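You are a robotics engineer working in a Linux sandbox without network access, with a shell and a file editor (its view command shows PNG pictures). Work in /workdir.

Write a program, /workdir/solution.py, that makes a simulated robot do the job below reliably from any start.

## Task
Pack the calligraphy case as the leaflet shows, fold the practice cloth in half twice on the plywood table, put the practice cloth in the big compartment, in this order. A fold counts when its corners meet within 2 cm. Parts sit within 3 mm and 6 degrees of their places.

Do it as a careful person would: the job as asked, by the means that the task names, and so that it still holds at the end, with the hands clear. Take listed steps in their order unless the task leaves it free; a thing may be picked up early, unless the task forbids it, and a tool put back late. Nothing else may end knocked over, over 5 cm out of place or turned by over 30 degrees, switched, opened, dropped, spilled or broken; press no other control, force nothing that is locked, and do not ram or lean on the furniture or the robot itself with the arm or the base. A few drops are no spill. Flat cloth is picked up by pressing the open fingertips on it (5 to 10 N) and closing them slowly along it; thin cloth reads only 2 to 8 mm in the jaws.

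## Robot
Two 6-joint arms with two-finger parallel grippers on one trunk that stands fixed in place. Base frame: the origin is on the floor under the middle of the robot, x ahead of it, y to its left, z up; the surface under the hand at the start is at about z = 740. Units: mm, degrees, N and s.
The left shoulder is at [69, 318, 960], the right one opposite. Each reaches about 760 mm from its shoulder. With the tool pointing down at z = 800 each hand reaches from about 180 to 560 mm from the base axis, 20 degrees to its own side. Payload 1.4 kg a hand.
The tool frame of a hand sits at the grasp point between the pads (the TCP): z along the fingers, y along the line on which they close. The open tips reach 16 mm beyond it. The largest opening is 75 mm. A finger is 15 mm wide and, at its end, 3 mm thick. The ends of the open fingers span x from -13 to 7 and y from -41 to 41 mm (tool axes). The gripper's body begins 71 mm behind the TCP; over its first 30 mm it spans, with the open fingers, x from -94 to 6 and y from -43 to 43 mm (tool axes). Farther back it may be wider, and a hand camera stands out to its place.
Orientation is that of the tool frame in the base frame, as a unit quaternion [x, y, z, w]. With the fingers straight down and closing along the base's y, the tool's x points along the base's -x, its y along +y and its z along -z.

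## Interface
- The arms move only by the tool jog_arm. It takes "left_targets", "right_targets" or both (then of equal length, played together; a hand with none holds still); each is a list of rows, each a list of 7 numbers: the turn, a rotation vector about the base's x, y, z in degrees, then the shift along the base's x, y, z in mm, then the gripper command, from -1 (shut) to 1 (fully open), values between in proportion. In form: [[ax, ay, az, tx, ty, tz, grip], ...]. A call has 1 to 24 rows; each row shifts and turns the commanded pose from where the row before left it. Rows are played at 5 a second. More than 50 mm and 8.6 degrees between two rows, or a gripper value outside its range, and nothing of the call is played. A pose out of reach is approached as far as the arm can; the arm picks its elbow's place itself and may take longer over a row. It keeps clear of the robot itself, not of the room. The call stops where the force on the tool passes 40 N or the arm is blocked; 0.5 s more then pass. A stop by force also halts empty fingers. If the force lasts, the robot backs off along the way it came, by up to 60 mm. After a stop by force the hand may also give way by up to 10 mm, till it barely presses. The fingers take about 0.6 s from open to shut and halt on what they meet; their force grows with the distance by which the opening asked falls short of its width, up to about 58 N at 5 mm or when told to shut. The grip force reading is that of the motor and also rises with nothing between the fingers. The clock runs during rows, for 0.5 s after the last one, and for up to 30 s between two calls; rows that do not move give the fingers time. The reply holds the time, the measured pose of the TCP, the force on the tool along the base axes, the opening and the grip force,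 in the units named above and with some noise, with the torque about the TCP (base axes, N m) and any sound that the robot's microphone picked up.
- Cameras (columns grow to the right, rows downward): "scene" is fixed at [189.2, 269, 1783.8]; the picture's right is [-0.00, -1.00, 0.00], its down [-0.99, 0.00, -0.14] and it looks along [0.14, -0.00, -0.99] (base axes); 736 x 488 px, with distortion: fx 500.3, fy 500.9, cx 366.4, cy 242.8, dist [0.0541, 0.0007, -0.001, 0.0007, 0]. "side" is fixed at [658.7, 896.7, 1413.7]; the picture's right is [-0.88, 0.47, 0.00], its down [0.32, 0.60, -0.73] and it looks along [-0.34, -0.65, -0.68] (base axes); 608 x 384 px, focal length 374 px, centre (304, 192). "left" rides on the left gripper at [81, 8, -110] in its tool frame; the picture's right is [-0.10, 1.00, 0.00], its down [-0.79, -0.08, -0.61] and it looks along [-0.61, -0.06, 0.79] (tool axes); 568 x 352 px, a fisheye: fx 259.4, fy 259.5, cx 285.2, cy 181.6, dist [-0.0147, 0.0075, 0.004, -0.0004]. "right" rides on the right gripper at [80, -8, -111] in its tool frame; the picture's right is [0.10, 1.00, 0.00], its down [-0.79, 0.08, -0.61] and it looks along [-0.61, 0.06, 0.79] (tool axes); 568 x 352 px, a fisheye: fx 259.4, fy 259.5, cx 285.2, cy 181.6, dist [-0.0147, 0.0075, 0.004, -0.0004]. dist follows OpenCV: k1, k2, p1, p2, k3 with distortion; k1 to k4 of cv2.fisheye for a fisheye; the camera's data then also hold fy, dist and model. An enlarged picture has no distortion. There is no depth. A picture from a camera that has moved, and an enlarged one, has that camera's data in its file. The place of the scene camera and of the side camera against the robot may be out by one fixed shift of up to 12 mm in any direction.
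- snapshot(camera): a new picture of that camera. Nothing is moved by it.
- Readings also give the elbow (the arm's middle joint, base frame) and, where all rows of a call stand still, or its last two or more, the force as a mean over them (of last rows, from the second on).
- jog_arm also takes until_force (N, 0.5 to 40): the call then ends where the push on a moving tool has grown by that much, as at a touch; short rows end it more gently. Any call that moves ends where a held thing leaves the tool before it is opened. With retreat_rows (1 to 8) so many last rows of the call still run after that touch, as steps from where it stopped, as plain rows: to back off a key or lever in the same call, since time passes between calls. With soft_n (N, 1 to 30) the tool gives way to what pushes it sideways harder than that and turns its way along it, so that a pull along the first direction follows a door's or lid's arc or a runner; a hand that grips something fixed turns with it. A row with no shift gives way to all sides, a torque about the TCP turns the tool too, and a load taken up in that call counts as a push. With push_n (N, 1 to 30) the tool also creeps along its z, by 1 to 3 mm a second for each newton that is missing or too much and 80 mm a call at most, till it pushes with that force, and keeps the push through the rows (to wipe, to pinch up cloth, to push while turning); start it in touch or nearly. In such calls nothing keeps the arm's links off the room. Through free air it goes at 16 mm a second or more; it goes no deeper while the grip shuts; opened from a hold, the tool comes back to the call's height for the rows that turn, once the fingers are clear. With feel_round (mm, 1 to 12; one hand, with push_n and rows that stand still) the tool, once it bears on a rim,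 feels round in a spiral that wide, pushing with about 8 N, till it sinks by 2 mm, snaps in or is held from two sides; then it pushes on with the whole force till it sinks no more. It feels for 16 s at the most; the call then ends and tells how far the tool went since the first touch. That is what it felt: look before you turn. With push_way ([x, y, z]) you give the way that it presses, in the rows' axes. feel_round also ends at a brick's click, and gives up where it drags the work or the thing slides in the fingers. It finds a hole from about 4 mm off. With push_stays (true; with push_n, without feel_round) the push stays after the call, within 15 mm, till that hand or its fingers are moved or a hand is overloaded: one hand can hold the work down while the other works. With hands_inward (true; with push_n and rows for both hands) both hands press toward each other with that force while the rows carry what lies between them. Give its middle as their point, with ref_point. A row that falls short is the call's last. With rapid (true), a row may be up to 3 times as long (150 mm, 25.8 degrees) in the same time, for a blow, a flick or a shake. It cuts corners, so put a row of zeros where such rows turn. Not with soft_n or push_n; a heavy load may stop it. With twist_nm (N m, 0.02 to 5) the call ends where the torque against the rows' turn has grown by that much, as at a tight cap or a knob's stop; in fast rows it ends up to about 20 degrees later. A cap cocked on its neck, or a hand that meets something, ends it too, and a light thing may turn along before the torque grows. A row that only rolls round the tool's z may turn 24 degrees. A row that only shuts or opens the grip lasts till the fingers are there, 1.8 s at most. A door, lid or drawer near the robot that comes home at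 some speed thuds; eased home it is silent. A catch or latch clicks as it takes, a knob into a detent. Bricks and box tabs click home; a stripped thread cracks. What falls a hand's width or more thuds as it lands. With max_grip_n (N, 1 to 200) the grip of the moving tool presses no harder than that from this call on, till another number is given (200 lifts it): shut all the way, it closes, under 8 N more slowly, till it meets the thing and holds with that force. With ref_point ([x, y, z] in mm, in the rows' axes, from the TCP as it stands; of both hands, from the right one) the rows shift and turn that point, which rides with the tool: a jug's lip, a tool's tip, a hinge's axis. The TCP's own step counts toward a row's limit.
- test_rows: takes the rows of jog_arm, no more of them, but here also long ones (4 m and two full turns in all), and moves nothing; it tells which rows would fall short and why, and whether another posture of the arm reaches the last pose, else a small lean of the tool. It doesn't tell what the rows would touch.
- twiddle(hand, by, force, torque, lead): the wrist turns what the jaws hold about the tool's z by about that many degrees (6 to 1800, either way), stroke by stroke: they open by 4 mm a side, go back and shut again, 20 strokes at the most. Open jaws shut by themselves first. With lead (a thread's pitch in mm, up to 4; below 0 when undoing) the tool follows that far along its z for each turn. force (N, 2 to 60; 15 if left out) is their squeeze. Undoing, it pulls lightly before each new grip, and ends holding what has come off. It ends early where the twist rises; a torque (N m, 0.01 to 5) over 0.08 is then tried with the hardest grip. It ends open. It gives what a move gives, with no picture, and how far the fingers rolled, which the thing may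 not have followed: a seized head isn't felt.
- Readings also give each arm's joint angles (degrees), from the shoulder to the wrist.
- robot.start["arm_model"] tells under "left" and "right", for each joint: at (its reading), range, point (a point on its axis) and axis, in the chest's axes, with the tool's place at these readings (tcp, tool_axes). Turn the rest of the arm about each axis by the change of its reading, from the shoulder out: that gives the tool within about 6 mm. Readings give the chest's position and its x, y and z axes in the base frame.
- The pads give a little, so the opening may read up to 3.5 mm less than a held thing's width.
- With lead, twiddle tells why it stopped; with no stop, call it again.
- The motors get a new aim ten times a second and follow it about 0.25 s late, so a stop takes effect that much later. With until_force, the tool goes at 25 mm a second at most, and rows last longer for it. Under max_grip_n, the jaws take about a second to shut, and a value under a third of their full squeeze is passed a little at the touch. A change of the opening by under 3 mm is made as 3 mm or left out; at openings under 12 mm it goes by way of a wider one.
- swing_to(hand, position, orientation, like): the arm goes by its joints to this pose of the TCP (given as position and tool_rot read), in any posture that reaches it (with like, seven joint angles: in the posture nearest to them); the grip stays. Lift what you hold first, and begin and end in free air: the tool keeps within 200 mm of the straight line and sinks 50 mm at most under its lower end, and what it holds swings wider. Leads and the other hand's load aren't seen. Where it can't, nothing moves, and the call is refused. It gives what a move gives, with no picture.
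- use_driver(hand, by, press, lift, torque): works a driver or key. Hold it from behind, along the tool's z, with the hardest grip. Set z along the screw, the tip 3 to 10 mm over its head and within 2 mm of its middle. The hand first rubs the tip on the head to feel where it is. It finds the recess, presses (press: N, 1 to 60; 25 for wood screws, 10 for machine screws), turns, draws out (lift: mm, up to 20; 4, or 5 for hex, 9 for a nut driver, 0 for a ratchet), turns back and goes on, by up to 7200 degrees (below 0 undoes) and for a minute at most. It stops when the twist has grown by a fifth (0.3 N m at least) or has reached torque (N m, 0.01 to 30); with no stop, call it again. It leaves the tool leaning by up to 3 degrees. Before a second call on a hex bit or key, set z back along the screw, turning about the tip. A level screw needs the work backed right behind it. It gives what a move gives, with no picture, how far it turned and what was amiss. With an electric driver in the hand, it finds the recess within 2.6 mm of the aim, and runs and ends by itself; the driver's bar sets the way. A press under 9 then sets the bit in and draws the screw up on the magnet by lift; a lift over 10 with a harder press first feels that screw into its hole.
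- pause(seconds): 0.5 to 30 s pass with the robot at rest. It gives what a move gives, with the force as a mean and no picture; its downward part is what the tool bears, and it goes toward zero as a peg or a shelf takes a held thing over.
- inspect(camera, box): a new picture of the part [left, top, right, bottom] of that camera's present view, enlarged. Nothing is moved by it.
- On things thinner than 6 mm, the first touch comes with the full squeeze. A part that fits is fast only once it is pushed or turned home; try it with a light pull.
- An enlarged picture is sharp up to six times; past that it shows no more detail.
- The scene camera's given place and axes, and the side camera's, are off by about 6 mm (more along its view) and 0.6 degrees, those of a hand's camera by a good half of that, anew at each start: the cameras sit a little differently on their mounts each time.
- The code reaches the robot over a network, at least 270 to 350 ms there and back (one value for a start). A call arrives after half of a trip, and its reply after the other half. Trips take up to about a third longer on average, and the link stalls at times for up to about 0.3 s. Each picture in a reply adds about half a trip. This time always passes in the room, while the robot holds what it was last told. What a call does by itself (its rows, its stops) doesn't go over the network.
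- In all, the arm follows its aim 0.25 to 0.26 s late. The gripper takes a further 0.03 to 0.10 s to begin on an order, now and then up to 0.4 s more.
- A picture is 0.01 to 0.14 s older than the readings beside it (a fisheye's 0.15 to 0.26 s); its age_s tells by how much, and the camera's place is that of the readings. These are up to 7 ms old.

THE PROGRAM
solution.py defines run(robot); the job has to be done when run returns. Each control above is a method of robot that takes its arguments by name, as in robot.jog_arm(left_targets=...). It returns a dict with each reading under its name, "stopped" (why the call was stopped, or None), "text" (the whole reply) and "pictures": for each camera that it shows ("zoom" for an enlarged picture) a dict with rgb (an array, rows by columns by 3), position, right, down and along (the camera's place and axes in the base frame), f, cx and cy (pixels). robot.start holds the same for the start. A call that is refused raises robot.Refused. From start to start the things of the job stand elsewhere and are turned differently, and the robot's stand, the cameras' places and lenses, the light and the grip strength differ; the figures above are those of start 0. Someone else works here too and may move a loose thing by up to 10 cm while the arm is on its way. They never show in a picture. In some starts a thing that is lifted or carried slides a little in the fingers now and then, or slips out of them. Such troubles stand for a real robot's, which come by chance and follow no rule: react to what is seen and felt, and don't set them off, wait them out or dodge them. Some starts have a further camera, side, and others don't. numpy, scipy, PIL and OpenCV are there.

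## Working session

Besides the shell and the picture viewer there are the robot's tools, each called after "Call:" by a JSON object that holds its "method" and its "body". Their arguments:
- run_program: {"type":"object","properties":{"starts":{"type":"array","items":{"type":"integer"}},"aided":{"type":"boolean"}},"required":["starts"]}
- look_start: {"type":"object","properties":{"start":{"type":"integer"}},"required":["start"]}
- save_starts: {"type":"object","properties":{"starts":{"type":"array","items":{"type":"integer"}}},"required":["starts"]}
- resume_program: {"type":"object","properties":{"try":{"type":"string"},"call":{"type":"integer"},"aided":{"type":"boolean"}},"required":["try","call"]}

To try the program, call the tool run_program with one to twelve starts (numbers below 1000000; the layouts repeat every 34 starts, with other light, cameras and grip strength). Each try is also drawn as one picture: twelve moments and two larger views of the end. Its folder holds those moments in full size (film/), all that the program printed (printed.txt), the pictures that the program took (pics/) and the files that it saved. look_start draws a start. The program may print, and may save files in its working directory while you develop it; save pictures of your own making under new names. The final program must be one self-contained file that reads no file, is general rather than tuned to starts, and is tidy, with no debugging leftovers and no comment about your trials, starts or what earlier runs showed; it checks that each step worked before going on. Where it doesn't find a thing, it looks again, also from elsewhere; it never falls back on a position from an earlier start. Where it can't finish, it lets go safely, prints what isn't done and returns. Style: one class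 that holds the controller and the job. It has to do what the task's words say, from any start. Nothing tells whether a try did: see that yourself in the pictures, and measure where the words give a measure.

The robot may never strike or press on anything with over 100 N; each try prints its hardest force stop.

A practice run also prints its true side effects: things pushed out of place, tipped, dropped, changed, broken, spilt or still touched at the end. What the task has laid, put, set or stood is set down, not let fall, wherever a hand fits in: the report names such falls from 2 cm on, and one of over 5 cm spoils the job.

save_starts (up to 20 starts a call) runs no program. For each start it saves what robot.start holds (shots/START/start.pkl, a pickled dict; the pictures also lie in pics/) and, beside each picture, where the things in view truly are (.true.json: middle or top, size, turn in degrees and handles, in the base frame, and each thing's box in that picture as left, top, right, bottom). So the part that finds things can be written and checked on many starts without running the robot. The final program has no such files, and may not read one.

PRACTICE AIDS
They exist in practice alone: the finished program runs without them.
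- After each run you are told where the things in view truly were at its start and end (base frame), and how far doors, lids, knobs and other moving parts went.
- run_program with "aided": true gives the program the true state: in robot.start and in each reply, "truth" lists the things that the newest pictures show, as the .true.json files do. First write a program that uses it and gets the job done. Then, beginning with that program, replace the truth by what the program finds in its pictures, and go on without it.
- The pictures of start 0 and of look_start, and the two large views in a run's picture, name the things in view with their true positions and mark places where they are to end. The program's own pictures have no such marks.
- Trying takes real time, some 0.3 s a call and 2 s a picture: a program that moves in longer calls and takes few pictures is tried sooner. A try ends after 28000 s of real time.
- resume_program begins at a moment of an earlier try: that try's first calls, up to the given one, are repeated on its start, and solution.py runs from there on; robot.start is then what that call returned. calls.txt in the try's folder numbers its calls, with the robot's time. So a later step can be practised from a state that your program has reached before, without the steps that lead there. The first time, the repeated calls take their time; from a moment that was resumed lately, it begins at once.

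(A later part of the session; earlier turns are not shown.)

```bash
cd /workdir; cat src/00* src/10_geometry.py src/20_vision.py
```

```text
"""Pack the calligraphy case, fold the practice cloth twice and lay it in the big compartment.

The scene camera defines the world, with the table top at z = TABLE. Each arm is calibrated
against that world from what its own camera sees, and stays so through a Kalman filter. Things are
measured by fitting the edges of their solid models to the pictures. The left hand brings each part
to the big compartment, where the right hand takes it over and seats it. Both hands fold the cloth.

Units are mm, degrees and N. Poses are 4 x 4 matrices; most helpers also take stacks of them.
"""
from types import SimpleNamespace as Record

import cv2
import numpy as np
from scipy.spatial import ConvexHull
from scipy.spatial.transform import Rotation

cv2.setNumThreads(1)

X, Y, Z = 0, 1, 2
TABLE = 740.0
UP = np.array([0.0, 0.0, 1.0])


# ---------------------------------------------------------------------------------------- geometry

def norm(v):
    return np.linalg.norm(v, axis=-1)


def unit(v):
    return v / np.maximum(norm(v), 1e-9)[..., None]


def turn(axis, angle):
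    a = np.radians(np.asarray(angle, float))
    T = np.broadcast_to(np.eye(4), a.shape + (4, 4)).copy()
    i, j = (axis + 1) % 3, (axis + 2) % 3
    T[..., i, i] = T[..., j, j] = np.cos(a)
    T[..., j, i], T[..., i, j] = np.sin(a), -np.sin(a)
    return T


def shift(p):
    p = np.asarray(p, float)
    T = np.broadcast_to(np.eye(4), p.shape[:-1] + (4, 4)).copy()
    T[..., :3, 3] = p
    return T


def lift(height):
    return shift(np.multiply.outer(height, UP))


def origin(T):
    return T[..., :3, 3]


def inverse(T):
    out = np.broadcast_to(np.eye(4), T.shape).copy()
    out[..., :3, :3] = np.swapaxes(T[..., :3, :3], -1, -2)
    out[..., :3, 3] = -np.einsum('...ji,...j->...i', T[..., :3, :3], origin(T))
    return out


def apply(T, points):
    """One point or an array of points, carried by one pose or by each of a stack."""
    points = np.asarray(points, float)
    offset = origin(T) if points.ndim == 1 else origin(T)[..., None, :]
    return points @ np.swapaxes(T[..., :3, :3], -1, -2) + offset


def twist(v):
    """The pose of a rotation vector followed by a shift."""
    T = shift(v[3:])
    T[:3, :3] = Rotation.from_rotvec(v[:3], degrees=True).as_matrix()
    return T


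def untwist(T):
    turned = Rotation.from_matrix(T[..., :3, :3]).as_rotvec(degrees=True)
    return np.concatenate([turned, origin(T)], -1)


def heading(v):
    return np.degrees(np.arctan2(v[..., 1], v[..., 0]))


def angle_between(a, b):
    return np.degrees(np.arccos(np.clip((unit(a) * unit(b)).sum(-1), -1, 1)))


def grid(*axes):
    """All combinations of the given values, one array for each argument."""
    return [a.ravel() for a in np.meshgrid(*axes, indexing='ij')]


# -------------------------------------------------------------------------------------- kinematics

SIDE = {'left': 1, 'right': -1}
DOWN = turn(Y, 180)
JOINT_AXES = (Z, Y, Y, Y, X, Z)
LINKS = ((20, 0, 0), (0, 0, 264), (245, 0, 60), (0, 0, -74), (0, 0, 0))
WRIST = np.array([-44.0, 0.0, -166.3])
JOINT_LOW = np.array([-135.0, -84, -64, -173, -82, -113])
JOINT_HIGH = np.array([135.0, 113, 81, -7, 82, 113])
PARKED = np.array([75.0, 10, 0, -12, 0, 0])

# How far a command must lead a joint to move it against its friction, backward and forward, and
# the stiffness of the joints in N m a radian.
LEADS = np.array([[-0.35, -1.27, -0.9, -0.72, -0.72, -0.7], [0.35, 0.93, 0.66, 0.72, 0.72, 0.7]])
STIFFNESS = np.array([80.0, 80, 80, 10, 10, 10])

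# An arm's errors, six numbers each: joint offsets, their local part, bending under the hand's
# weight, backlash, the place of the shoulder and the place of the tool.
OFFSET, LOCAL, BEND, LASH, BASE, TOOL = (slice(k, k + 6) for k in range(0, 36, 6))
ERROR_MEAN = np.r_[np.zeros(12), 0, 0, 0, 0.65, 0.65, 0, -0.18, -0.1, -0.03, -0.2, -0.2, -0.45,
                   np.zeros(12)]
ERROR_SPREAD = np.r_[1, 1.5, 1.5, 2.5, 2, 2, 0.08, 0.1, 0.1, 0.2, 0.2, 0.25,
                     0, 0.05, 0.05, 0.25, 0.3, 0, 0.04, 0.05, 0.05, 0.1, 0.1, 0.2,
                     0.7, 0.9, 0.3, 9, 6, 5, 0.4, 0.4, 0.4, 2, 2, 4]


def shoulder(hand):
    return np.array([60.0, 300.0 * SIDE[hand], 960.0])


def chain(hand, q):
    """The frames of the six joints and of the tool."""
    frames = [shift(shoulder(hand)) @ turn(Z, q[..., 0])]
    for j, link in enumerate(LINKS, 1):
        frames.append(frames[-1] @ shift(link) @ turn(JOINT_AXES[j], q[..., j]))
    return frames + [frames[-1] @ DOWN @ shift(-WRIST)]


def forward(hand, q):
    return chain(hand, q)[-1]


def backward(hand, T):
    """The joint angles of a tool pose, with the elbow up; NaN out of reach."""
    wrist = apply(T, WRIST) - shoulder(hand)
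    azimuth = heading(wrist)
    M = turn(Z, -azimuth) @ T @ DOWN
    sway = np.arcsin(np.clip(-M[..., 1, 2], -1, 1))
    pitch = np.arctan2(M[..., 0, 2], M[..., 2, 2])
    roll = np.arctan2(M[..., 1, 0], M[..., 1, 1])
    out = norm(wrist[..., :2]) - 20 + 74 * np.sin(pitch)
    up = wrist[..., 2] + 74 * np.cos(pitch)
    upper, fore, span = 264.0, np.hypot(245, 60), np.hypot(out, up)
    with np.errstate(invalid='ignore'):
        rise = np.arccos((upper ** 2 + span ** 2 - fore ** 2) / (2 * upper * span))
        bend = np.arccos((upper ** 2 + fore ** 2 - span ** 2) / (2 * upper * fore))
    q1 = np.pi / 2 - np.arctan2(up, out) - rise
    q2 = np.pi / 2 + np.arctan2(60, 245) - bend
    return np.degrees(np.stack([np.radians(azimuth), q1, q2, pitch - q1 - q2, sway, roll], -1))


def levers(hand, q, point):
    """How far a point in tool axes rises for a radian of each joint."""
    frames = chain(hand, q)
    point = apply(frames[-1], point)
    return np.stack([np.cross(F[..., :3, axis], point - origin(F))[..., 2]
                     for F, axis in zip(frames, JOINT_AXES)], -1)


def joint_errors(hand, q, errors):
    """What the links' true angles differ from the readings by, backlash aside."""
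    return errors[OFFSET] + errors[LOCAL] - errors[BEND] * levers(hand, q, WRIST + 75 * UP) / 100


def stand(hand, errors):
    return shift(shoulder(hand)) @ twist(errors[BASE]) @ shift(-shoulder(hand))


def true_pose(hand, links, errors):
    """Where the tool truly is at these true angles of the links."""
    return stand(hand, errors) @ forward(hand, links) @ twist(errors[TOOL])


def true_links(hand, T, errors):
    return backward(hand, inverse(stand(hand, errors)) @ T @ inverse(twist(errors[TOOL])))


def hand_pose(position, yaw=0, tilt=0):
    """The tool turned by yaw from closing along y, its fingers tilted away from its camera."""
    return shift(position) @ turn(Z, yaw) @ turn(Y, -np.asarray(tilt, float)) @ DOWN


# ------------------------------------------------------------------------------------------ shapes

def rectangle(length, width, z, at=(0, 0)):
    corners = ((1, 1), (-1, 1), (-1, -1), (1, -1))
    return np.array([[at[0] + a * length / 2, at[1] + b * width / 2, z] for a, b in corners], float)


def block(length, width, bottom, top, at=(0, 0)):
    return np.vstack([rectangle(length, width, z, at) for z in (bottom, top)])


def circle(radius, z, at=(0, 0), count=32):
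    a = np.arange(count) * 2 * np.pi / count
    return np.c_[at[0] + radius * np.cos(a), at[1] + radius * np.sin(a), np.full(count, float(z))]


def lathe(*profile, count=32):
    return np.vstack([circle(radius, z, count=count) for radius, z in profile])


def make_shape(solids, marks=()):
    """A union of convex solids (point sets), with the edges that can show in a picture.

    A mark is a closed line on the surface: its points, the normal of its face (None for a band
    round the shape) and its polarity (1 if it is darker inside, else 0).
    """
    planes, edges = [], []
    for points in solids:
        hull = ConvexHull(points)
        planes.append(np.unique(hull.equations.round(5), axis=0))
        for i, (corners, neighbours) in enumerate(zip(hull.simplices, hull.neighbors)):
            for k, j in enumerate(neighbours):
                n1, n2 = hull.equations[i, :3], hull.equations[j, :3]
                if j > i and n1 @ n2 < 0.9999:
                    a, b = points[np.delete(corners, k)]
                    if np.cross(n1, n2) @ (b - a) < 0:
                        a, b = b, a
                    edges.append([*a, *b, *n1, *n2, n1 @ n2 < 0.8, 0])
    for points, normal, polarity in marks:
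        for a, b in zip(points, np.roll(points, -1, 0)):
            n = unit((a + b) / 2 - points.mean(0)) if normal is None else normal
            edges.append([*a, *b, *n, *n, 1, polarity])
    e = np.array(edges, float)
    return Record(solids=list(solids), points=np.vstack(solids), planes=planes, a=e[:, :3],
                  b=e[:, 3:6], n1=e[:, 6:9], n2=e[:, 9:12], sharp=e[:, 12] > 0, polarity=e[:, 13],
                  polished=False)


def skin(shape, spacing):
    """Points spread over the surfaces of a shape's solids."""
    points = [shape.points]
    for solid in shape.solids:
        for a, b, c in solid[ConvexHull(solid).simplices]:
            steps = np.linspace(0, 1, 2 + int(norm(np.array([b - a, c - a, c - b])).max() / spacing))
            u, v = grid(steps, steps)
            points.append((a + np.outer(u, b - a) + np.outer(v, c - a))[u + v < 1.001])
    points = np.vstack(points)
    return points[np.unique(np.round(points / spacing), axis=0, return_index=True)[1]]


def ray_depth(shape, eye, rays):
    """How far each unit ray from the eye goes before it enters the shape; infinite if it misses."""
    depth = np.full(len(rays), np.inf)
    for planes in shape.planes:
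        slope = rays @ planes[:, :3].T
        slope[np.abs(slope) < 1e-9] = 1e-9
        t = -(planes[:, :3] @ eye + planes[:, 3] + 0.05) / slope
        enter, leave = np.where(slope < 0, t, -np.inf).max(1), np.where(slope > 0, t, np.inf).min(1)
        depth = np.where((enter < leave) & (leave > 0), np.minimum(depth, enter), depth)
    return depth


def hidden(body, eye, points):
    """Which of the points the body hides from the eye."""
    back = inverse(body.pose)
    eye = apply(back, eye)
    sight = apply(back, points) - eye
    rays, out = unit(sight), np.zeros(len(points), bool)
    centre = body.shape.points.mean(0)
    near = norm(np.cross(centre - eye, rays)) < norm(body.shape.points - centre).max()
    if near.any():
        out[near] = ray_depth(body.shape, eye, rays[near]) < norm(sight[near]) - 0.4
    return out


# ---------------------------------------------------------------------------------------- pictures

def camera_pose(picture):
    T = shift(picture['position'])
    axes = np.array([picture[k] for k in ('right', 'down', 'along')], float).T
    T[:3, :3] = Rotation.from_matrix(axes).as_matrix()
    return T


def make_view(picture, carrier, mount=np.eye(4), white=None, blockers=()):
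    """A picture from a camera that sits at mount on a carrier (anything with a pose).

    The blockers are shapes that ride on the carrier and hide part of the picture.
    """
    smooth = cv2.GaussianBlur((picture['rgb'].astype(np.float32) / 255) ** 0.75, (0, 0), 0.7)
    return Record(picture=picture, image=smooth, carrier=carrier, mount=mount, white=white,
                  blockers=blockers)


def riders(view):
    return [Record(shape=shape, pose=view.carrier.pose) for shape in view.blockers]


def eye_pose(view):
    return view.carrier.pose @ view.mount


def pixels(lens, points):
    """The pixel indices of points given in the camera's axes."""
    x, y, z = np.moveaxis(points, -1, 0)
    k = lens.get('dist')
    if lens.get('model') == 'fisheye':
        r = np.hypot(x, y) + 1e-12
        t = np.arctan2(r, z)
        scale = t * np.polyval([*k[3::-1], 1], t * t) / r
        u, v = x * scale, y * scale
    else:
        u, v = x / np.maximum(z, 1), y / np.maximum(z, 1)
        if lens.get('model') == 'radial':
            r2 = u * u + v * v
            scale = np.polyval([k[4], k[1], k[0], 1], r2)
            u, v = (u * scale + 2 * k[2] * u * v + k[3] * (r2 + 2 * u * u),
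                    v * scale + 2 * k[3] * u * v + k[2] * (r2 + 2 * v * v))
    f = lens['f']
    return np.stack([f * u + lens['cx'], lens.get('fy', f) * v + lens['cy']], -1) - 0.5


def project(view, points):
    return pixels(view.picture, apply(inverse(eye_pose(view)), points))


def in_picture(view, uv, margin=3):
    lens = view.picture
    size = np.array(lens['rgb'].shape[1::-1])
    inside = ((uv > margin) & (uv < size - 1 - margin)).all(-1)
    if lens.get('model') == 'fisheye':
        inside &= norm(uv - (lens['cx'], lens['cy'])) < 1.08 * lens['f'] - margin
    return inside


def sample(image, uv):
    """The image at a two-dimensional array of pixel positions."""
    uv = uv.astype(np.float32)
    return cv2.remap(image, uv[..., 0], uv[..., 1], cv2.INTER_LINEAR,
                     borderMode=cv2.BORDER_REPLICATE)


def outline(view, body, spacing, others=()):
    """Points along the body's visible edges, spacing pixels apart, and their outward normals.

    The sides of a polished body mirror the ground, so only the edges of its top count.
    """
    shape, to_camera = body.shape, inverse(eye_pose(view)) @ body.pose
    eye = origin(inverse(to_camera))
    sight = unit(eye - shape.a)
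    f1, f2 = (sight * shape.n1).sum(1), (sight * shape.n2).sum(1)
    rim = (f1 > 0) != (f2 > 0)
    shown = rim | (shape.sharp & (f1 > 0.05) & (f2 > 0.05))
    if shape.polished:
        shown &= np.maximum(shape.n1 @ body.pose[2, :3], shape.n2 @ body.pose[2, :3]) > 0.5
    shown = np.flatnonzero(shown)
    along = shape.b - shape.a
    lengths = norm(along[shown]) * view.picture['f'] / norm(eye - (shape.a + along / 2)[shown])
    ends = np.cumsum(lengths)
    stations = np.arange(spacing / 2, lengths.sum(), spacing)
    k = np.searchsorted(ends, stations)
    edge = shown[k]
    points = shape.b[edge] - along[edge] * ((ends[k] - stations) / lengths[k])[:, None]
    seen = apply(to_camera, points)
    uv = pixels(view.picture, seen)
    keep = np.flatnonzero((seen[:, 2] > 20) & in_picture(view, uv))
    for other in [body, *riders(view), *(b for b in others if b is not body)]:
        keep = keep[~hidden(other, origin(eye_pose(view)), apply(body.pose, points[keep]))]
    edge = edge[keep]
    way = unit(along[edge]) * np.where(f1[edge] > 0, 0.1, -0.1)[:, None]
    ahead = pixels(view.picture, seen[keep] + way @ to_camera[:3, :3].T)
    return Record(points=points[keep], uv=uv[keep], rim=rim[edge], polarity=shape.polarity[edge],
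                  normal=unit(ahead - uv[keep])[:, ::-1] * [-1, 1])


def seek_edges(view, line, reach):
    """For each outline point: how far along its normal the likeliest edge lies, and its weight."""
    steps = np.arange(-reach - 1, reach + 1.01, 0.5)
    across = line.uv[:, None] + steps[:, None] * line.normal[:, None]
    tangent = line.normal[:, None, ::-1] * [1, -1]
    profile = sum(sample(view.image, across + k * tangent) for k in (-1.2, 0, 1.2)) / 3
    change = profile[:, 2:] - profile[:, :-2]
    slope = np.where(line.polarity[:, None] * change.sum(2) < 0, 0, norm(change))
    middle, steps = slope[:, 1:-1], steps[2:-2]
    peaks = (middle >= slope[:, :-2]) & (middle > slope[:, 2:]) & (middle > 0.006)
    merit = peaks * np.sqrt(middle) * np.exp(-(steps / reach) ** 2)
    row, k = np.arange(len(merit)), merit.argmax(1)
    before, peak, after = slope[row, k], slope[row, k + 1], slope[row, k + 2]
    offset = steps[k] + 0.25 * (before - after) / np.minimum(before - 2 * peak + after, -1e-9)
    weight = np.where(merit[row, k] > 0, np.minimum(1, peak / 0.03), 0)
    return np.where(weight > 0, offset, 0), weight


def doubt_about(pose, frame, spreads):
    """The covariance, in a pose's own axes, of turns about and shifts along the axes of a frame."""
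    T = inverse(pose) @ frame
    carry = np.kron(np.eye(2), T[:3, :3])
    carry[3:, :3] = np.radians(np.cross(origin(T), T[:3, :3].T).T)
    return carry @ np.diag(np.square(spreads)) @ carry.T


def unknown(thing, spread, prior=None):
    """A pose to be fitted, with its prior: six spreads, or a covariance, in its own axes."""
    spread = np.asarray(spread, float)
    covariance = np.diag(spread ** 2) if spread.ndim == 1 else spread
    return Record(thing=thing, prior=thing.pose if prior is None else prior,
                  weight=np.linalg.inv(covariance))


def align(views, bodies, unknowns, reaches, others=(), spacing=5):
    """Move the unknown poses (of bodies or camera carriers) till the bodies' edges meet the views'.

    Edges are sought within each of the reaches (pixels) in turn. Returns, for each body, how many
    outline points were in view and what share of them found its edge, and the information that
    the edges hold on the unknowns.
    """
    slots = {id(u.thing): slice(6 * k, 6 * k + 6) for k, u in enumerate(unknowns)}
    size = 6 * len(unknowns)
    information = np.zeros((size, size))
    for reach in reaches:
        rows, offsets, weights, owners = [], [], [], []
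        for view in views:
            for number, body in enumerate(bodies):
                line = outline(view, body, spacing, [*bodies, *others])
                if not len(line.uv):
                    continue
                offset, weight = seek_edges(view, line, reach)
                world = apply(body.pose, line.points)
                slope = np.stack([((project(view, world + 0.05 * d) - line.uv) * line.normal).sum(1)
                                  for d in np.eye(3)], 1) / 0.05
                row = np.zeros((len(world), size))
                for thing, sign in ((body, 1), (view.carrier, -1)):
                    if id(thing) in slots:
                        own, lever = sign * slope @ thing.pose[:3, :3], apply(inverse(thing.pose), world)
                        row[:, slots[id(thing)]] = np.c_[np.radians(np.cross(lever, own)), own]
                rows.append(row)
                offsets.append(offset)
                weights.append(weight)
                owners.append(np.full(len(world), number))
        if not rows:
            return Record(count=np.zeros(len(bodies)), share=np.zeros(len(bodies)),
                          information=information)
        J, offset, weight, owner = map(np.concatenate, (rows, offsets, weights, owners))
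        prior, pull, step = np.zeros((size, size)), np.zeros(size), np.zeros(size)
        for u in unknowns:
            k = slots[id(u.thing)]
            prior[k, k], pull[k] = u.weight, u.weight @ untwist(inverse(u.thing.pose) @ u.prior)
        for narrowing in (2, 3, 4, 5):
            scale = max(0.7, reach / narrowing)
            trust = weight / (1 + ((offset - J @ step) / scale) ** 2) ** 2 * 0.3 / scale
            information = (J.T * trust) @ J
            step = np.linalg.solve(information + prior, (J.T * trust) @ offset + pull)
        for u in unknowns:
            u.thing.pose = u.thing.pose @ twist(step[slots[id(u.thing)]])
    leeway = np.array([2 if body.shape.polished else 1 for body in bodies])
    met = np.minimum(1, 2 * weight) * (np.abs(offset - J @ step) < leeway[owner])
    count = np.bincount(owner, minlength=len(bodies))
    return Record(count=count, share=np.bincount(owner, met, len(bodies)) / np.maximum(count, 1),
                  information=information)


def best_slide(view, bodies, span, others=(), spacing=9):
    """The shift of the bodies' outlines in the picture, within span pixels, that meets most edges."""
    lines = [outline(view, body, spacing, [*bodies, *others]) for body in bodies]
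    uv, normal, polarity = (np.concatenate([getattr(line, key) for line in lines])
                            for key in ('uv', 'normal', 'polarity'))
    if not len(uv):
        return np.zeros(2)
    steps = np.linspace(-span, span, 2 * int(span / 1.5) + 1)
    slides = np.stack(grid(steps, steps), 1)
    moved = uv + slides[:, None]
    change = sample(view.image, moved + 1.2 * normal) - sample(view.image, moved - 1.2 * normal)
    slope = np.where(polarity * change.sum(2) < 0, 0, norm(change))
    return slides[np.tanh(slope / 0.06).mean(1).argmax()]


def plan_view(view, low, high, z, cell):
    """The colours on the plane at height z, rows along x and columns along y; NaN where unseen."""
    xs, ys = np.arange(low[0], high[0], cell), np.arange(low[1], high[1], cell)
    points = np.stack(np.broadcast_arrays(xs[:, None], ys, z), -1)
    uv = project(view, points)
    colour = sample(view.picture['rgb'], uv).astype(np.float32) + 1
    return np.where(in_picture(view, uv, 0)[..., None], colour, np.nan)

cat: 'src/00*': No such file or directory
```

```bash
cd /workdir; cat src/30_things.py src/35_ground.py
```

```text
# ------------------------------------------------------------------------------------------ things

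INSERT = 22.0
FLOOR = 4.0
BOARD_TOP = 9.0
COMPARTMENT = np.array([0.0, 95.0, FLOOR])
HOVER = 35.0
FINGER = ((16, -5.9, 5.3, 0, 3), (-9.3, -26.8, 6.3, 0.34, 6.4), (-45.5, -56.8, 6.3, 2.5, 21.3),
          (-71, -94, 6.3, 3.5, 22))


def case_shape():
    """The case, from the middle of its underside, with the big compartment toward +y."""
    walls = [block(4.5, 375, 0, 26, (s * 122.4, 0)) for s in (1, -1)]
    walls += [block(240.3, 4.5, 0, 26, (0, s * 185.25)) for s in (1, -1)]
    inside = [block(240.3, 190, 0, INSERT, (0, -88)), block(240.3, 176, 0, FLOOR, (0, 95))]
    pockets = [rectangle(213.3, 14, INSERT, (0, y)) for y in (-9, -39)]
    pockets += [rectangle(92, 18, INSERT, (x, -73)) for x in (56, -56)]
    pockets += [rectangle(87, 54, INSERT, (-64, -136)), rectangle(22, 22, INSERT, (24, -164)),
                circle(24, INSERT, (86, -138)), circle(17, INSERT, (24, -117))]
    return make_shape(walls + inside, [(rim, UP, 1) for rim in pockets])


def finger_solids(gap, grown=0.0):
    """The two fingers in tool axes, from their cross sections: z, x from, x to, y from, y to."""
    return [np.array([[x, side * (gap / 2 + y), z + grown]
                      for z, x0, x1, y0, y1 in pair
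                      for x in (x0 - grown, x1 + grown) for y in (y0 - grown, y1 + grown)])
            for pair in zip(FINGER, FINGER[1:]) for side in (1, -1)]


def finger_outline(gap):
    """The fingers' ends as dark silhouettes, without the seams between their sections."""
    shape = make_shape(finger_solids(gap))
    low, high = np.sort([shape.a[:, 2], shape.b[:, 2]], 0)
    kept = (low > -50) & ((high > low) | (low > 0))
    for key in ('a', 'b', 'n1', 'n2'):
        setattr(shape, key, getattr(shape, key)[kept])
    shape.sharp, shape.polarity = np.zeros(kept.sum(), bool), np.ones(kept.sum())
    return shape


def gripper_blocker(gap):
    return make_shape(finger_solids(gap, 1.5) + [block(120, 130, -120, -60, (-44, 0))])


def hand_points(gap, opening=0.0):
    """Points on the hand in tool axes, as it opens from a gap, and how far each stays off things."""
    points = []
    for z in (16, 10, 2, -9, -21, -33, -45, -58):
        x0, x1, y0, y1 = (np.interp(-z, -np.array(FINGER)[:, 0], c) for c in np.array(FINGER).T[1:])
        points += [(x, side * (gap / 2 + y), z) for side in (1, -1)
                   for y in np.linspace(y0 + 1, y1 + opening / 2, 2 + (opening > 14))
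                   for x in np.linspace(x0, x1, 2 + int((x1 - x0) / 16))]
    for axes in ((np.linspace(-94, 10, 5), np.linspace(-62, 62, 6), (-64, -120)),
                 ((69, 93), (-20, 0, 20), (-96, -122)), ((-80, -10), (-40, 40), (-190,))):
        points += list(zip(*grid(*axes)))
    points = np.array(points, float)
    return points, np.interp(-points[:, 2], (-16, 60), (0.3, 7))


def grasps(tips, width, spins=(0, 180), angles=np.arange(-30, 53, 7.5), frame=np.eye(4), cost=0.0):
    """Tool poses in a part's axes that close on it with the fingertips at one of the given points.

    The tool is spun about the frame's z from closing along its y, then tilted about the line on
    which it closes. From above, the tips' lower corner is at the point. With a wider range of
    angles the tips go a little beyond it.
    """
    tip, spin, angle = grid(np.arange(len(tips)), spins, angles)
    T = frame @ hand_pose(np.zeros(3), spin, angle)
    if np.ptp(angles) < 90:
        T = lift(5.6 * np.abs(T[:, 2, 0])) @ T @ lift(-16)
    else:
        T = T @ lift(-12)
    return [Record(pose=shift(tips[k]) @ pose, width=width, span=width, cost=cost + 2 * k)
            for k, pose in zip(tip, T)]


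def askew(part, grasp):
    """Tool poses turned, rolled or drawn back from a grasp on a resting part, and what each costs.

    The part turns into the square grasp as the fingers close.
    """
    T = part.pose @ grasp.pose
    pivot = shift(apply(T, 16 * UP)) @ turn(Z, heading(T[:3, Y]))
    yaw, roll, back = grid(np.arange(-30, 31, 10), np.arange(-24, 25, 8), (0, 4, 8))
    change = turn(Z, yaw) @ turn(Y, roll)
    tips = apply(inverse(pivot) @ T, [(0, side * (grasp.width / 2 + 7), 16) for side in (1, -1)])
    rise = tips[:, 2].min() - apply(change, tips)[..., 2].min(1)
    poses = lift(rise + 0.4 * back) @ pivot @ change @ inverse(pivot) @ T @ lift(-0.6 * back)
    return poses, 4 + (yaw / 7) ** 2 + (roll / 5) ** 2 + back


def straddled(part, grasp, T):
    """The grasp made from a tool pose askew of it; None if the fingers would miss the part."""
    x, y, z = apply(inverse(T) @ part.pose, part.skin).T
    edge = np.interp(-z, -np.array(FINGER)[:, 0], np.array(FINGER)[:, 1])
    across = apply(inverse(grasp.pose), part.skin)[:, 1]
    gripped = (z < 12) & (x > edge + 1) & (x < 5)
    if not all((gripped & (side * across > grasp.width / 2 - 1)).any() for side in (1, -1)):
        return None
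    passed = y[(z < 18) & (x > edge - 3) & (x < 9)]
    pose = inverse(part.pose) @ T @ shift((0, (passed.min() + passed.max()) / 2, 0))
    return Record(pose=pose, width=grasp.width, span=np.ptp(passed), cost=grasp.cost)


def make_part(name, solids, marks, colours, seats, holds, stances, symmetry, mass, base=None, drop=0):
    """A part, described from the middle of its underside and used from its centre.

    It belongs at one of the seats, on its base part or else in the case. The stances are the ways
    in which it can rest, upright first. It repeats so many times in a turn about its z (0: round).
    It is let go drop above its seat.
    """
    height = np.vstack(solids)[:, 2].max()
    down = lift(-height / 2)
    shape = make_shape([apply(down, s) for s in solids], [(apply(down, p), n, n is UP) for p, n in marks])
    for hold in holds:
        hold.pose = down @ hold.pose
    return Record(name=name, shape=shape, skin=skin(shape, 3), radius=norm(shape.points).max(),
                  height=height, colours=colours, grasps=holds, stances=stances, symmetry=symmetry,
                  mass=mass, base=base, drop=drop, depth=(11 if base else INSERT) - seats[0][2],
                  seats=[shift(seat) @ lift(height / 2) for seat in seats],
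                  pose=None, packed=False, missed=[])


def make_parts():
    """The parts in the order of the leaflet."""
    upright, on_side, on_end = np.eye(4), turn(X, 90), turn(Y, 90)
    around, all_round = np.arange(0, 360, 30), np.arange(-180, 180, 7.5)

    def at(*heights):
        return [(0, 0, z) for z in heights]

    def bands(radius, *heights):
        return [(circle(radius, z), None) for z in heights]

    def brush(name, colours, y):
        along = lift(6) @ turn(Y, 90)
        solid = apply(along, lathe((6, -105), (6, 77), (4.2, 92), (0.6, 105), count=16))
        ferrule = [(apply(along, circle(6, x, count=16)), None) for x in (57, 67.5)]
        holds = grasps([(x, 0, 1.5) for x in (-8, -28, 12)], 12)
        return make_part(name, [solid], ferrule, colours, [(0.5, y, INSERT - 5)], holds, [upright],
                         1, 0.02, drop=4.5)

    def weight():
        holds = grasps([(0, 0, 3.5), (0, 0, 9), (-12, 0, 9), (12, 0, 9)], 16)
        ends = [(x, 0, 9) for x in (26, -26)]
        holds += grasps(ends, 16, angles=all_round, cost=12)
        holds += grasps(ends, 18, angles=all_round, frame=on_side, cost=12)
        part = make_part('paperweight', [block(90, 16, 0, 18)], [], ['brass'],
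                         [(x, -73, INSERT - 6.5) for x in (56, -56)], holds, [upright, on_end], 2, 0.2)
        part.shape.polished = True
        return part

    pot = make_part('paste pot', [lathe((23, 0), (23, 22))],
                    [(circle(18.9, 22), UP), *bands(23, 4.7, 8.75)], ['paste', 'white'],
                    [(86, -138, INSERT - 10)], grasps(at(6, 12.5), 46, around), [upright], 0, 0.05)
    stone = make_part('ink stone', [block(85, 52, 0, 22)], [(rectangle(73.5, 40.5, 22), UP)],
                      ['slate'], [(-64, -136, INSERT - 10)],
                      grasps([(0, 0, 6), (0, 0, 12.5), (-12, 0, 8), (12, 0, 8)], 52), [upright], 2, 0.2)
    pot_cover = make_part('pot cover', [lathe((17, 0), (17, 6.7)),
                                        lathe((23, 6.7), (23, 10.7), (6, 15.9)),
                                        lathe((6, 15.9), (7.25, 25.5), (5, 29))], [], ['blue'],
                          [(0, 0, 11 - 6.7)], grasps(at(17.5), 14.5, around), [upright], 0, 0.03, pot)
    stone_cover = make_part('stone cover', [block(85, 52, 8.5, 17), block(71, 38, 0, 8.5)], [],
                            ['rosewood'], [(0, 0, 11 - 8.5)],
                            grasps([(0, 0, 5), (0, 0, 9.5), (-12, 0, 6), (12, 0, 6)], 52),
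                            [upright], 2, 0.05, stone)
    seal = make_part('seal', [block(20, 20, 0, 56)], [], ['jade'],
                     [(24, -164, INSERT - 10)],
                     grasps(at(34, 41), 20, (0, 90, 180, 270))
                     + grasps(at(40, 28, 16), 20, (0, 90, 180, 270), all_round, cost=10),
                     [upright, on_end], 4, 0.06)
    bottle = make_part('ink bottle', [lathe((16, 0), (16, 45.7), (9, 52.8)), lathe((9.4, 52.8), (9.4, 66))],
                       bands(16, 13.9, 23.4, 29.2, 39), ['black', 'cream'], [(24, -117, INSERT - 10)],
                       grasps(at(30), 32, around) + grasps(at(54), 18.8, around, cost=4)
                       + grasps(at(36), 32, around[::3], all_round, cost=10),
                       [upright, on_end], 0, 0.06)
    return [brush('beige brush', ['bamboo', 'white'], -9),
            brush('brown brush', ['ebony', 'tuft'], -39),
            weight(), weight(), pot, stone, pot_cover, stone_cover, seal, bottle]


CASE = case_shape()
BOARD = make_shape([block(330, 240, 0, BOARD_TOP)])
RAILS = make_shape([block(10, length, BOARD_TOP, top, (x, y)) for x in (-70, 30)
                    for length, y, top in ((78, 33, 18), (12, 0, 21), (26, 33, 21), (12, 66, 21))])
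LEAFLET = make_shape([np.array([(x, y, z) for x, z in ((-5, 0), (195, 0), (185, 265))
                                for y in (-216, 216)], float)])
TRUNK = make_shape([block(246, 846, 0, 860, (40, 0)), block(130, 740, 0, 1000, (50, 0))])


# -------------------------------------------------------------------------------- the height field

CELL = 2.0
CORNER = np.array([0.0, -760.0])
CELLS = (460, 880)


def height_field(bodies):
    """The height of the table and of the bodies on it, rows along x and columns along y."""
    field = np.full(CELLS, TABLE, np.float32)
    for body in bodies:
        for solid in body.shape.solids:
            points = apply(body.pose, solid)
            planes = ConvexHull(points).equations
            low, high = (np.clip((p[:2] - CORNER) // CELL + 1, 0, CELLS).astype(int)
                         for p in (points.min(0), points.max(0)))
            i, j = grid(np.arange(low[0], high[0]), np.arange(low[1], high[1]))
            upward = planes[:, 2] > -1e-6
            level = -((np.c_[i, j] * CELL + CORNER) @ planes[:, :2].T + planes[:, 3])
            level /= np.where(upward, np.maximum(planes[:, 2], 1e-6), planes[:, 2])
            top, bottom = level[:, upward].min(1), level[:, ~upward].max(1)
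            field[i, j] = np.where(top > bottom, np.maximum(field[i, j], top), field[i, j])
    return field


def widened(field, by):
    size = 2 * round(by / CELL) + 1
    return cv2.dilate(field, cv2.getStructuringElement(cv2.MORPH_ELLIPSE, (size, size)))


def headroom(field, points):
    """How far the points are above the field."""
    cell = np.clip((points[..., :2] - CORNER) / CELL + 0.5, 0, np.subtract(CELLS, 1)).astype(int)
    return points[..., 2] - field[cell[..., 0], cell[..., 1]]


def settled(part, pose, field):
    """The pose in which a part rests on the field, leaning from the given one where it must."""
    points = part.skin @ pose[:3, :3].T
    depth = -points[:, 2].min()
    points, lean = points[points[:, 2] < min(11 - depth, -1)], np.zeros(2)
    level = np.ptp(headroom(field, points * [1.1, 1.1, 0] + origin(pose))) < 0.5
    for step, count in ((1, 0),) if level else ((5, 6), (1, 4)):
        a, b = grid(*(middle + step * np.arange(-count, count + 1) for middle in lean))
        leans = turn(X, a) @ turn(Y, b)
        rise = -headroom(field, apply(leans, points) + origin(pose)).min(1)
        k = (rise + depth * (1 - leans[:, 2, 2]) + 0.02 * np.hypot(a, b)).argmin()
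        lean = np.array([a[k], b[k]])
    return lift(rise[k]) @ shift(origin(pose)) @ leans[k] @ shift(-origin(pose)) @ pose
```

```bash
cd /workdir; cat src/37_search.py src/50_find.py
```

```text
# ------------------------------------------------------------------------------- recognising parts

# Each colour's log red over green, log blue over green and log brightness, and their spreads.
COLOURS = {
    'plywood': ((0.17, -0.26, 0.0), (0.03, 0.04, 0.25)),
    'grey': ((0.0, 0.02, -0.08), (0.03, 0.045, 0.22)),
    'felt': ((0.73, -0.06, -0.45), (0.07, 0.04, 0.35)),
    'bamboo': ((0.19, -0.37, -0.28), (0.03, 0.04, 0.2)),
    'white': ((0.03, -0.01, 0.3), (0.03, 0.04, 0.2)),
    'ebony': ((0.21, -0.04, -0.88), (0.06, 0.04, 0.22)),
    'tuft': ((0.31, -0.35, -0.35), (0.04, 0.05, 0.2)),
    'brass': ((0.24, -0.85, -0.3), (0.08, 0.2, 0.6)),
    'paste': ((1.0, 0.01, -0.6), (0.13, 0.04, 0.25)),
    'slate': ((0.0, 0.07, -0.95), (0.04, 0.04, 0.28)),
    'blue': ((-0.24, 0.53, -0.45), (0.09, 0.13, 0.35)),
    'rosewood': ((0.36, -0.08, -0.62), (0.08, 0.05, 0.22)),
    'jade': ((-0.12, -0.21, -0.2), (0.06, 0.07, 0.35)),
    'black': ((0.01, 0.01, -1.35), (0.06, 0.06, 0.35)),
    'cream': ((0.07, -0.17, -0.1), (0.03, 0.05, 0.3)),
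}


def tints(rgb):
    red, green, blue = np.moveaxis(np.log(rgb + np.float32(3)), -1, 0)
    return np.stack([red - green, blue - green, (red + green + blue) / 3], -1)


def white_point(rgb):
    """The tints of a neutral grey in this picture, judged by the plywood."""
    tint, plywood = tints(rgb[::3, ::3]).reshape(-1, 3), np.array(COLOURS['plywood'][0])
    white = np.array([0.0, -0.04, 4.7])
    for width in (1.5, 1, 0.6):
        near = (np.abs(tint - white - plywood) < width * np.array([0.08, 0.1, 0.6])).all(1)
        if near.sum() > 50:
            white = np.median(tint[near], 0) - plywood
    return white


def likeness(rgb, white, names):
    """How likely each pixel is to have one of the named colours rather than another."""
    tint = (tints(rgb) - white).astype(np.float32)
    odds = {name: (1 + (((tint - np.float32(mean)) / np.float32(spread)) ** 2).sum(-1) / 8) ** -5
            for name, (mean, spread) in COLOURS.items()}
    return np.nan_to_num(sum(odds[name] for name in names) / (sum(odds.values()) + 1e-3))


def find_slab(view, length, width, z, trait, sides=4, low=(60, -700), high=(860, 950)):
    """The pose of the rectangle at whose sides a trait of the colours rises most, going inward.

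    With three sides, the rectangle's far side does not count.
    """
    cell = 3.0
    tint = cv2.GaussianBlur(trait(plan_view(view, low, high, TABLE + z, cell)), (0, 0), 0.8)
    centre = (tint.shape[1] / 2, tint.shape[0] / 2)
    a, b = round(length / cell / 2), round(width / cell / 2)
    best = None
    for yaw in range(-30, 31, 2):
        spin = cv2.getRotationMatrix2D(centre, -yaw, 1)
        image = cv2.warpAffine(tint, spin, tint.shape[::-1], borderValue=np.nan)
        score = 1
        for axis, sign in ((0, 1), (1, 1), (1, -1), (0, -1))[:sides]:
            rise = sign * (np.roll(image, -1, axis) - np.roll(image, 1, axis))
            side = cv2.blur(np.nan_to_num(np.clip(rise, 0, 0.25), nan=0.04), ((2 * b, 1), (1, 2 * a))[axis])
            score = score * np.roll(side + 0.03 * (4 - sides) * axis, sign * (a, b)[axis], axis)
        score[:a + 1] = score[-a - 1:] = score[:, :b] = score[:, -b:] = 0
        row, column = np.unravel_index(score.argmax(), score.shape)
        if best is None or score.max() > best[0]:
            place = cv2.invertAffineTransform(spin) @ (column, row, 1)
            best = score.max(), shift([*(low + cell * place[::-1]), TABLE]) @ turn(Z, yaw)
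    return best[1]


def find_leaflet(view, case):
    """The pose of the leaflet's foot, where the plywood meets white paper behind the case."""
    def paper(rgb):
        return (likeness(rgb, view.white, ['white', 'grey']) - likeness(rgb, view.white, ['plywood'])) / 6

    x, y = origin(case.pose)[:2]
    slab = find_slab(view, 30, 420, 5, paper, 3, (x + 135, y - 300), (x + 380, y + 900))
    return slab @ shift((-15, 0, 0))


def shadow(view, points, z):
    """Where the points appear on the plane at height z."""
    eye = origin(eye_pose(view))
    return (eye + (points - eye) * ((z - eye[2]) / (points[:, 2] - eye[2]))[:, None])[:, :2]


def cover(image, points, value):
    """Paint the convex hull of points that are given as rows and columns."""
    hull = cv2.convexHull(np.round(points[:, ::-1] * 16).astype(np.int32))
    return cv2.fillConvexPoly(image, hull, value, cv2.LINE_8, 4)


def find_table(view):
    """The corners of the table top, as far as it is seen."""
    cell, low = 4.0, np.array([100.0, -700.0])
    wood = likeness(plan_view(view, low, (900, 950), TABLE, cell), view.white, ['plywood', 'bamboo'])
    wood = cv2.morphologyEx(np.uint8(wood > 0.5), cv2.MORPH_OPEN, np.ones((3, 3)))
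    _, labels, sizes, _ = cv2.connectedComponentsWithStats(cv2.dilate(wood, np.ones((9, 9))))
    cells = np.argwhere(wood * (labels == 1 + sizes[1:, cv2.CC_STAT_AREA].argmax()))
    return low + cell * cells[ConvexHull(cells).vertices]


def colour_plan(colours, view, low, high, z, cell, others):
    """A plan of where the colours show, with the other bodies blanked, but for case and board."""
    plan = likeness(plan_view(view, low, high, z, cell), view.white, colours).astype(np.float32)
    for body in others:
        if not any(body.shape is shape for shape in (CASE, BOARD, RAILS)):
            cover(plan, (shadow(view, apply(body.pose, body.shape.points), z) - low) / cell, 0)
    return plan


def colour_spots(part, view, table, others, count=5):
    """The places on the table where the part's main colour shows most."""
    cell, z, low = 3.0, TABLE + 20, table.min(0)
    size = np.sort(np.ptp(part.shape.points, axis=0))
    plan = colour_plan(part.colours[:1], view, low, table.max(0), z, cell, others)
    blobs = cv2.GaussianBlur(plan, (0, 0), size[1] / 4 / cell)
    blobs -= cv2.GaussianBlur(plan, (0, 0), size[1] / cell)
    blobs *= cover(np.zeros_like(blobs), (table - low) / cell, 1)
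    spots = []
    for _ in range(count):
        row, column = np.unravel_index(blobs.argmax(), blobs.shape)
        spots.append(np.array([*(low + cell * np.array([row, column])), z]))
        cv2.circle(blobs, (int(column), int(row)), round(size[2] * 0.7 / cell), -1, -1)
    return spots


def guesses(part, view, spot, reach, cell, field, others):
    """Poses within reach of a spot at which the part's silhouette fits its colours, best first."""
    half = 1.3 * part.radius + 12
    low, high = spot[:2] - half - reach, spot[:2] + half + reach + cell
    plan = colour_plan(part.colours, view, low, high, spot[2], cell, others)
    ring = np.ones((2 * round(4 / cell) + 1,) * 2, np.uint8)
    floor = spot[2] - headroom(field, spot)
    found = []
    for number, stance in enumerate(part.stances):
        repeats = part.symmetry if stance[2, 2] > 0.5 else 2 if part.symmetry else 1
        for yaw in np.arange(0, 360 / repeats, 4 if part.radius > 60 else 9) if repeats else [0]:
            pose = turn(Z, yaw) @ stance
            pose = shift([*spot[:2], floor - apply(pose, part.shape.points)[:, 2].min()]) @ pose
            inside = np.zeros((int(2 * half / cell),) * 2, np.float32)
            for solid in part.shape.solids:
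                cover(inside, (shadow(view, apply(pose, solid), spot[2]) - spot[:2] + half) / cell, 1)
            around = cv2.dilate(inside, ring) - inside
            pattern = inside / max(inside.sum(), 1) - around / max(around.sum(), 1)
            score = cv2.matchTemplate(plan, pattern, cv2.TM_CCORR)
            slide = np.array(np.unravel_index(score.argmax(), score.shape)) * cell - reach
            found.append(Record(score=score.max(), stance=number, pose=shift([*slide, 0]) @ pose))
    return sorted(found, key=lambda guess: -guess.score)


def squared(pose, way, axis=None):
    """The pose turned the shortest way till one of its axes, or the given one, points that way."""
    axes = np.hstack([pose[:3, :3], -pose[:3, :3]]).T
    axis = axes[(axes @ way).argmax()] if axis is None else axis
    turned = pose.copy()
    turned[:3, :3] = Rotation.align_vectors([way], [axis])[0].as_matrix() @ pose[:3, :3]
    return turned


def visible(view, points, bodies):
    """The pixels of those points that are in the picture and that no body hides."""
    points = points[in_picture(view, project(view, points))]
    for body in [*bodies, *riders(view)]:
        points = points[~hidden(body, origin(eye_pose(view)), points)]
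    return project(view, points)


def agreement(part, view, others):
    """How much of the part's visible surface has its colours in the picture."""
    points = apply(part.pose, part.skin[::1 + len(part.skin) // 400])
    if part.shape.polished:
        top = squared(part.pose, UP)[2, :3] @ part.pose[:3, :3].T
        points = points[points @ top > (points @ top).max() - 1]
    uv = visible(view, points, [part, *others])
    if len(uv) < 10:
        return 0.0
    return likeness(sample(view.picture['rgb'], uv[None]), view.white, part.colours).mean()


def groove_side(part, view, others):
    """How much darker a line shows where the seal's groove belongs than at its other end."""
    across, depths = np.linspace(-7, 7, 8), []
    ring = np.array([p for a in across for s in (10, -10) for p in ((a, s, 0), (s, a, 0))])
    for end in (1, -1):
        profile = []
        for z in np.arange(19, 25.6, 0.5):
            uv = visible(view, apply(part.pose, ring + end * z * UP), [part, *others])
            profile.append(np.log(sample(view.image, uv[None]).mean()) if len(uv) > 3 else np.nan)
        profile = np.array(profile)
        dips = np.minimum(profile[:-6], profile[6:]) - profile[3:-3]
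        depths.append(np.nan_to_num(dips).max())
    return depths[0] - depths[1]


def judged(part, view, fit, others):
    edges, colour = fit.share[0] * min(1, fit.count[0] / 20), agreement(part, view, others)
    return Record(pose=part.pose, edges=edges, colour=colour, merit=edges * (0.4 + colour ** 0.5))


def fit_resting(part, view, pose, reach, field, others):
    """Fit a part that rests on the field, from a pose that is up to reach mm off."""
    scale = view.picture['f'] / norm(origin(pose) - origin(eye_pose(view)))
    spacing = max(2.5, 2 * scale)
    part.pose = settled(part, squared(pose, UP), field)
    steps = project(view, origin(part.pose) + np.diag([1.0, 1, 0]))
    slide = best_slide(view, [part], reach * scale, others, spacing)
    part.pose = shift([*np.linalg.solve((steps[:2] - steps[2]).T, slide), 0]) @ part.pose
    for reaches in ([4 * scale, 3 * scale, 2 * scale], [1.5 * scale, 3, 2]):
        part.pose = settled(part, squared(part.pose, UP), field)
        lean = 0.5 if np.abs(part.pose[2, :3]).max() > 0.9999 else 4
        doubt = doubt_about(part.pose, shift(origin(part.pose)), [lean, lean, 8, 8, 8, 0.3 + lean / 4])
        fit = align([view], [part], [unknown(part, doubt)], np.maximum(reaches, 2), others, spacing)
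    return judged(part, view, fit, others)


def fit_in_place(part, view, pose, others):
    """Fit a part that is about at this pose, whatever it rests on."""
    part.pose = pose
    doubt = doubt_about(pose, shift(origin(pose)), [1.5, 1.5, 2, 1.5, 1.5, 0.7])
    return judged(part, view, align([view], [part], [unknown(part, doubt)], [6, 4, 3, 2], others, 3), others)


def recognise(part, view, spot, reach, field, others, expected=None):
    """The best fit of a part within reach of a spot, where the part is then put."""
    fits, starts = [], []
    if expected is not None:
        fits = [fit_resting(part, view, expected, 5, field, others),
                fit_in_place(part, view, expected, others)]
        for fit in fits:
            fit.merit += 0.04
    if all(fit.merit < 0.95 for fit in fits):
        ranked = guesses(part, view, spot, reach, 1.5, field, others)
        for guess in ranked:
            rivals = [other.pose for other in starts if other.stance == guess.stance]
            if guess.score >= ranked[0].score - 0.3 and len(rivals) < 3 and all(
                    norm(untwist(inverse(pose) @ guess.pose)[:3]) > 12 for pose in rivals):
                starts.append(guess)
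        fits += [fit_resting(part, view, guess.pose, 7, field, others) for guess in starts]
    best = max(fits, key=lambda fit: fit.merit)
    part.pose = best.pose
    if part.name == 'seal':
        if expected is not None and expected[:3, 2] @ part.pose[:3, 2] < 0:
            part.pose = part.pose @ turn(Y, 180)
        if groove_side(part, view, others) < -0.04:
            part.pose = part.pose @ turn(Y, 180)
    return Record(pose=part.pose, merit=best.merit, fits=fits)


def nearest_twin(part, pose, like):
    """Of the poses in which the part looks the same, the one nearest to another."""
    twins = pose @ turn(Z, np.arange(0, 360, 360 / (part.symmetry or 720)))
    if part.name == 'paperweight':
        twins = np.concatenate([twins, twins @ turn(X, 180)])
    elif 'brush' in part.name:
        twins = pose @ turn(X, np.arange(360))
    return twins[np.einsum('nij,ij->n', twins[:, :3, :3], like[:3, :3]).argmax()]


def headroom_needed(part, T):
    """How far above a grasp the fingertips are clear of the part."""
    tips = apply(T, [(x, y, 16) for x in (-6, 6) for y in (-20, 20)])
    return float(np.clip(apply(part.pose, part.shape.points)[:, 2].max() - tips[:, 2].min() + 3, 8, 22))



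    def prepare(self):
        for hand in SIDE:
            self.swing(hand, forward(hand, PARKED * [SIDE[hand], 1, 1, 1, 1, 1]))
        self.survey()
        for hand in ('right', 'left'):
            self.calibrate(hand)
            self.park(hand, 20)

    # ------------------------------------------------------------------------------- finding parts

    def look(self, hand):
        """A picture from a hand, set right by the case and the board, and whether those were seen."""
        arm, view = self.arms[hand], self.hand_view(hand)
        if arm.held:
            arm.held.pose = self.tool(hand) @ arm.hold
        view.placed = self.localise(hand, view, self.landmarks(), self.bodies())
        if arm.held:
            arm.held.pose = self.tool(hand) @ arm.hold
        return view

    def search(self, part, view, enlarge):
        """Seek a part all over the table in a picture; its pose is None if it is not there."""
        others = self.bodies(part)
        field, blanked = height_field(others), [*others, self.leaflet]
        ranked = sorted((guesses(part, view, spot, part.radius, 3, field, blanked)[0]
                         for spot in colour_spots(part, view, self.table, blanked)),
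                        key=lambda guess: -guess.score)
        best, tried = Record(merit=0.7, pose=None), []
        for guess in ranked:
            spot = origin(guess.pose)
            if guess.score > 0.15 and best.merit < 1 and all(norm(spot - old) > 15 for old in tried):
                tried.append(spot)
                close = self.scene_view(spot, 240 + 1.5 * part.radius) if enlarge else view
                best = max(best, recognise(part, close, spot, 12, field, others), key=lambda f: f.merit)
        part.pose = best.pose

    def survey(self):
        """Find the furniture and the loose parts from above."""
        for hand in SIDE:
            if self.table is not None:
                self.park(hand)
        before = self.case.pose
        whole = self.find_furniture()
        loose = [part for part in self.parts
                 if not part.packed and all(part is not arm.held for arm in self.arms.values())]
        for part in self.parts:
            if part.packed:
                part.pose = self.case.pose @ inverse(before) @ part.pose
        for part in loose:
            part.pose = None
        for part in loose:
            self.search(part, whole, True)

    def seek(self, part):
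        """Look for a lost part from above, then through the hands' cameras."""
        self.survey()
        spots = [('left', self.board, (0, 0, 0)), ('right', self.case, (0, -60, 0)),
                 ('left', self.board, (0, -260, 0)), ('right', self.case, (0, 180, 0)),
                 ('left', self.board, (-120, 100, 0)), ('left', self.board, (160, 60, 0))]
        for hand, body, spot in spots:
            if part.pose is None:
                self.take_turn(hand)
                self.travel(hand, self.gaze(hand, apply(body.pose, spot), 170, tilt=-5), 75)
                self.search(part, self.look(hand), False)
        if part.pose is None:
            raise RuntimeError(f'the {part.name} was not found')

    def inspect_part(self, hand, part):
        """Measure a resting part from close by. False, and no pose, if it is not about there."""
        view, others = self.look(hand), self.bodies(part)
        fit = recognise(part, view, origin(part.pose), 15, height_field(others), others, part.pose)
        if fit.merit < 0.6:
            part.pose = None
        return view
```

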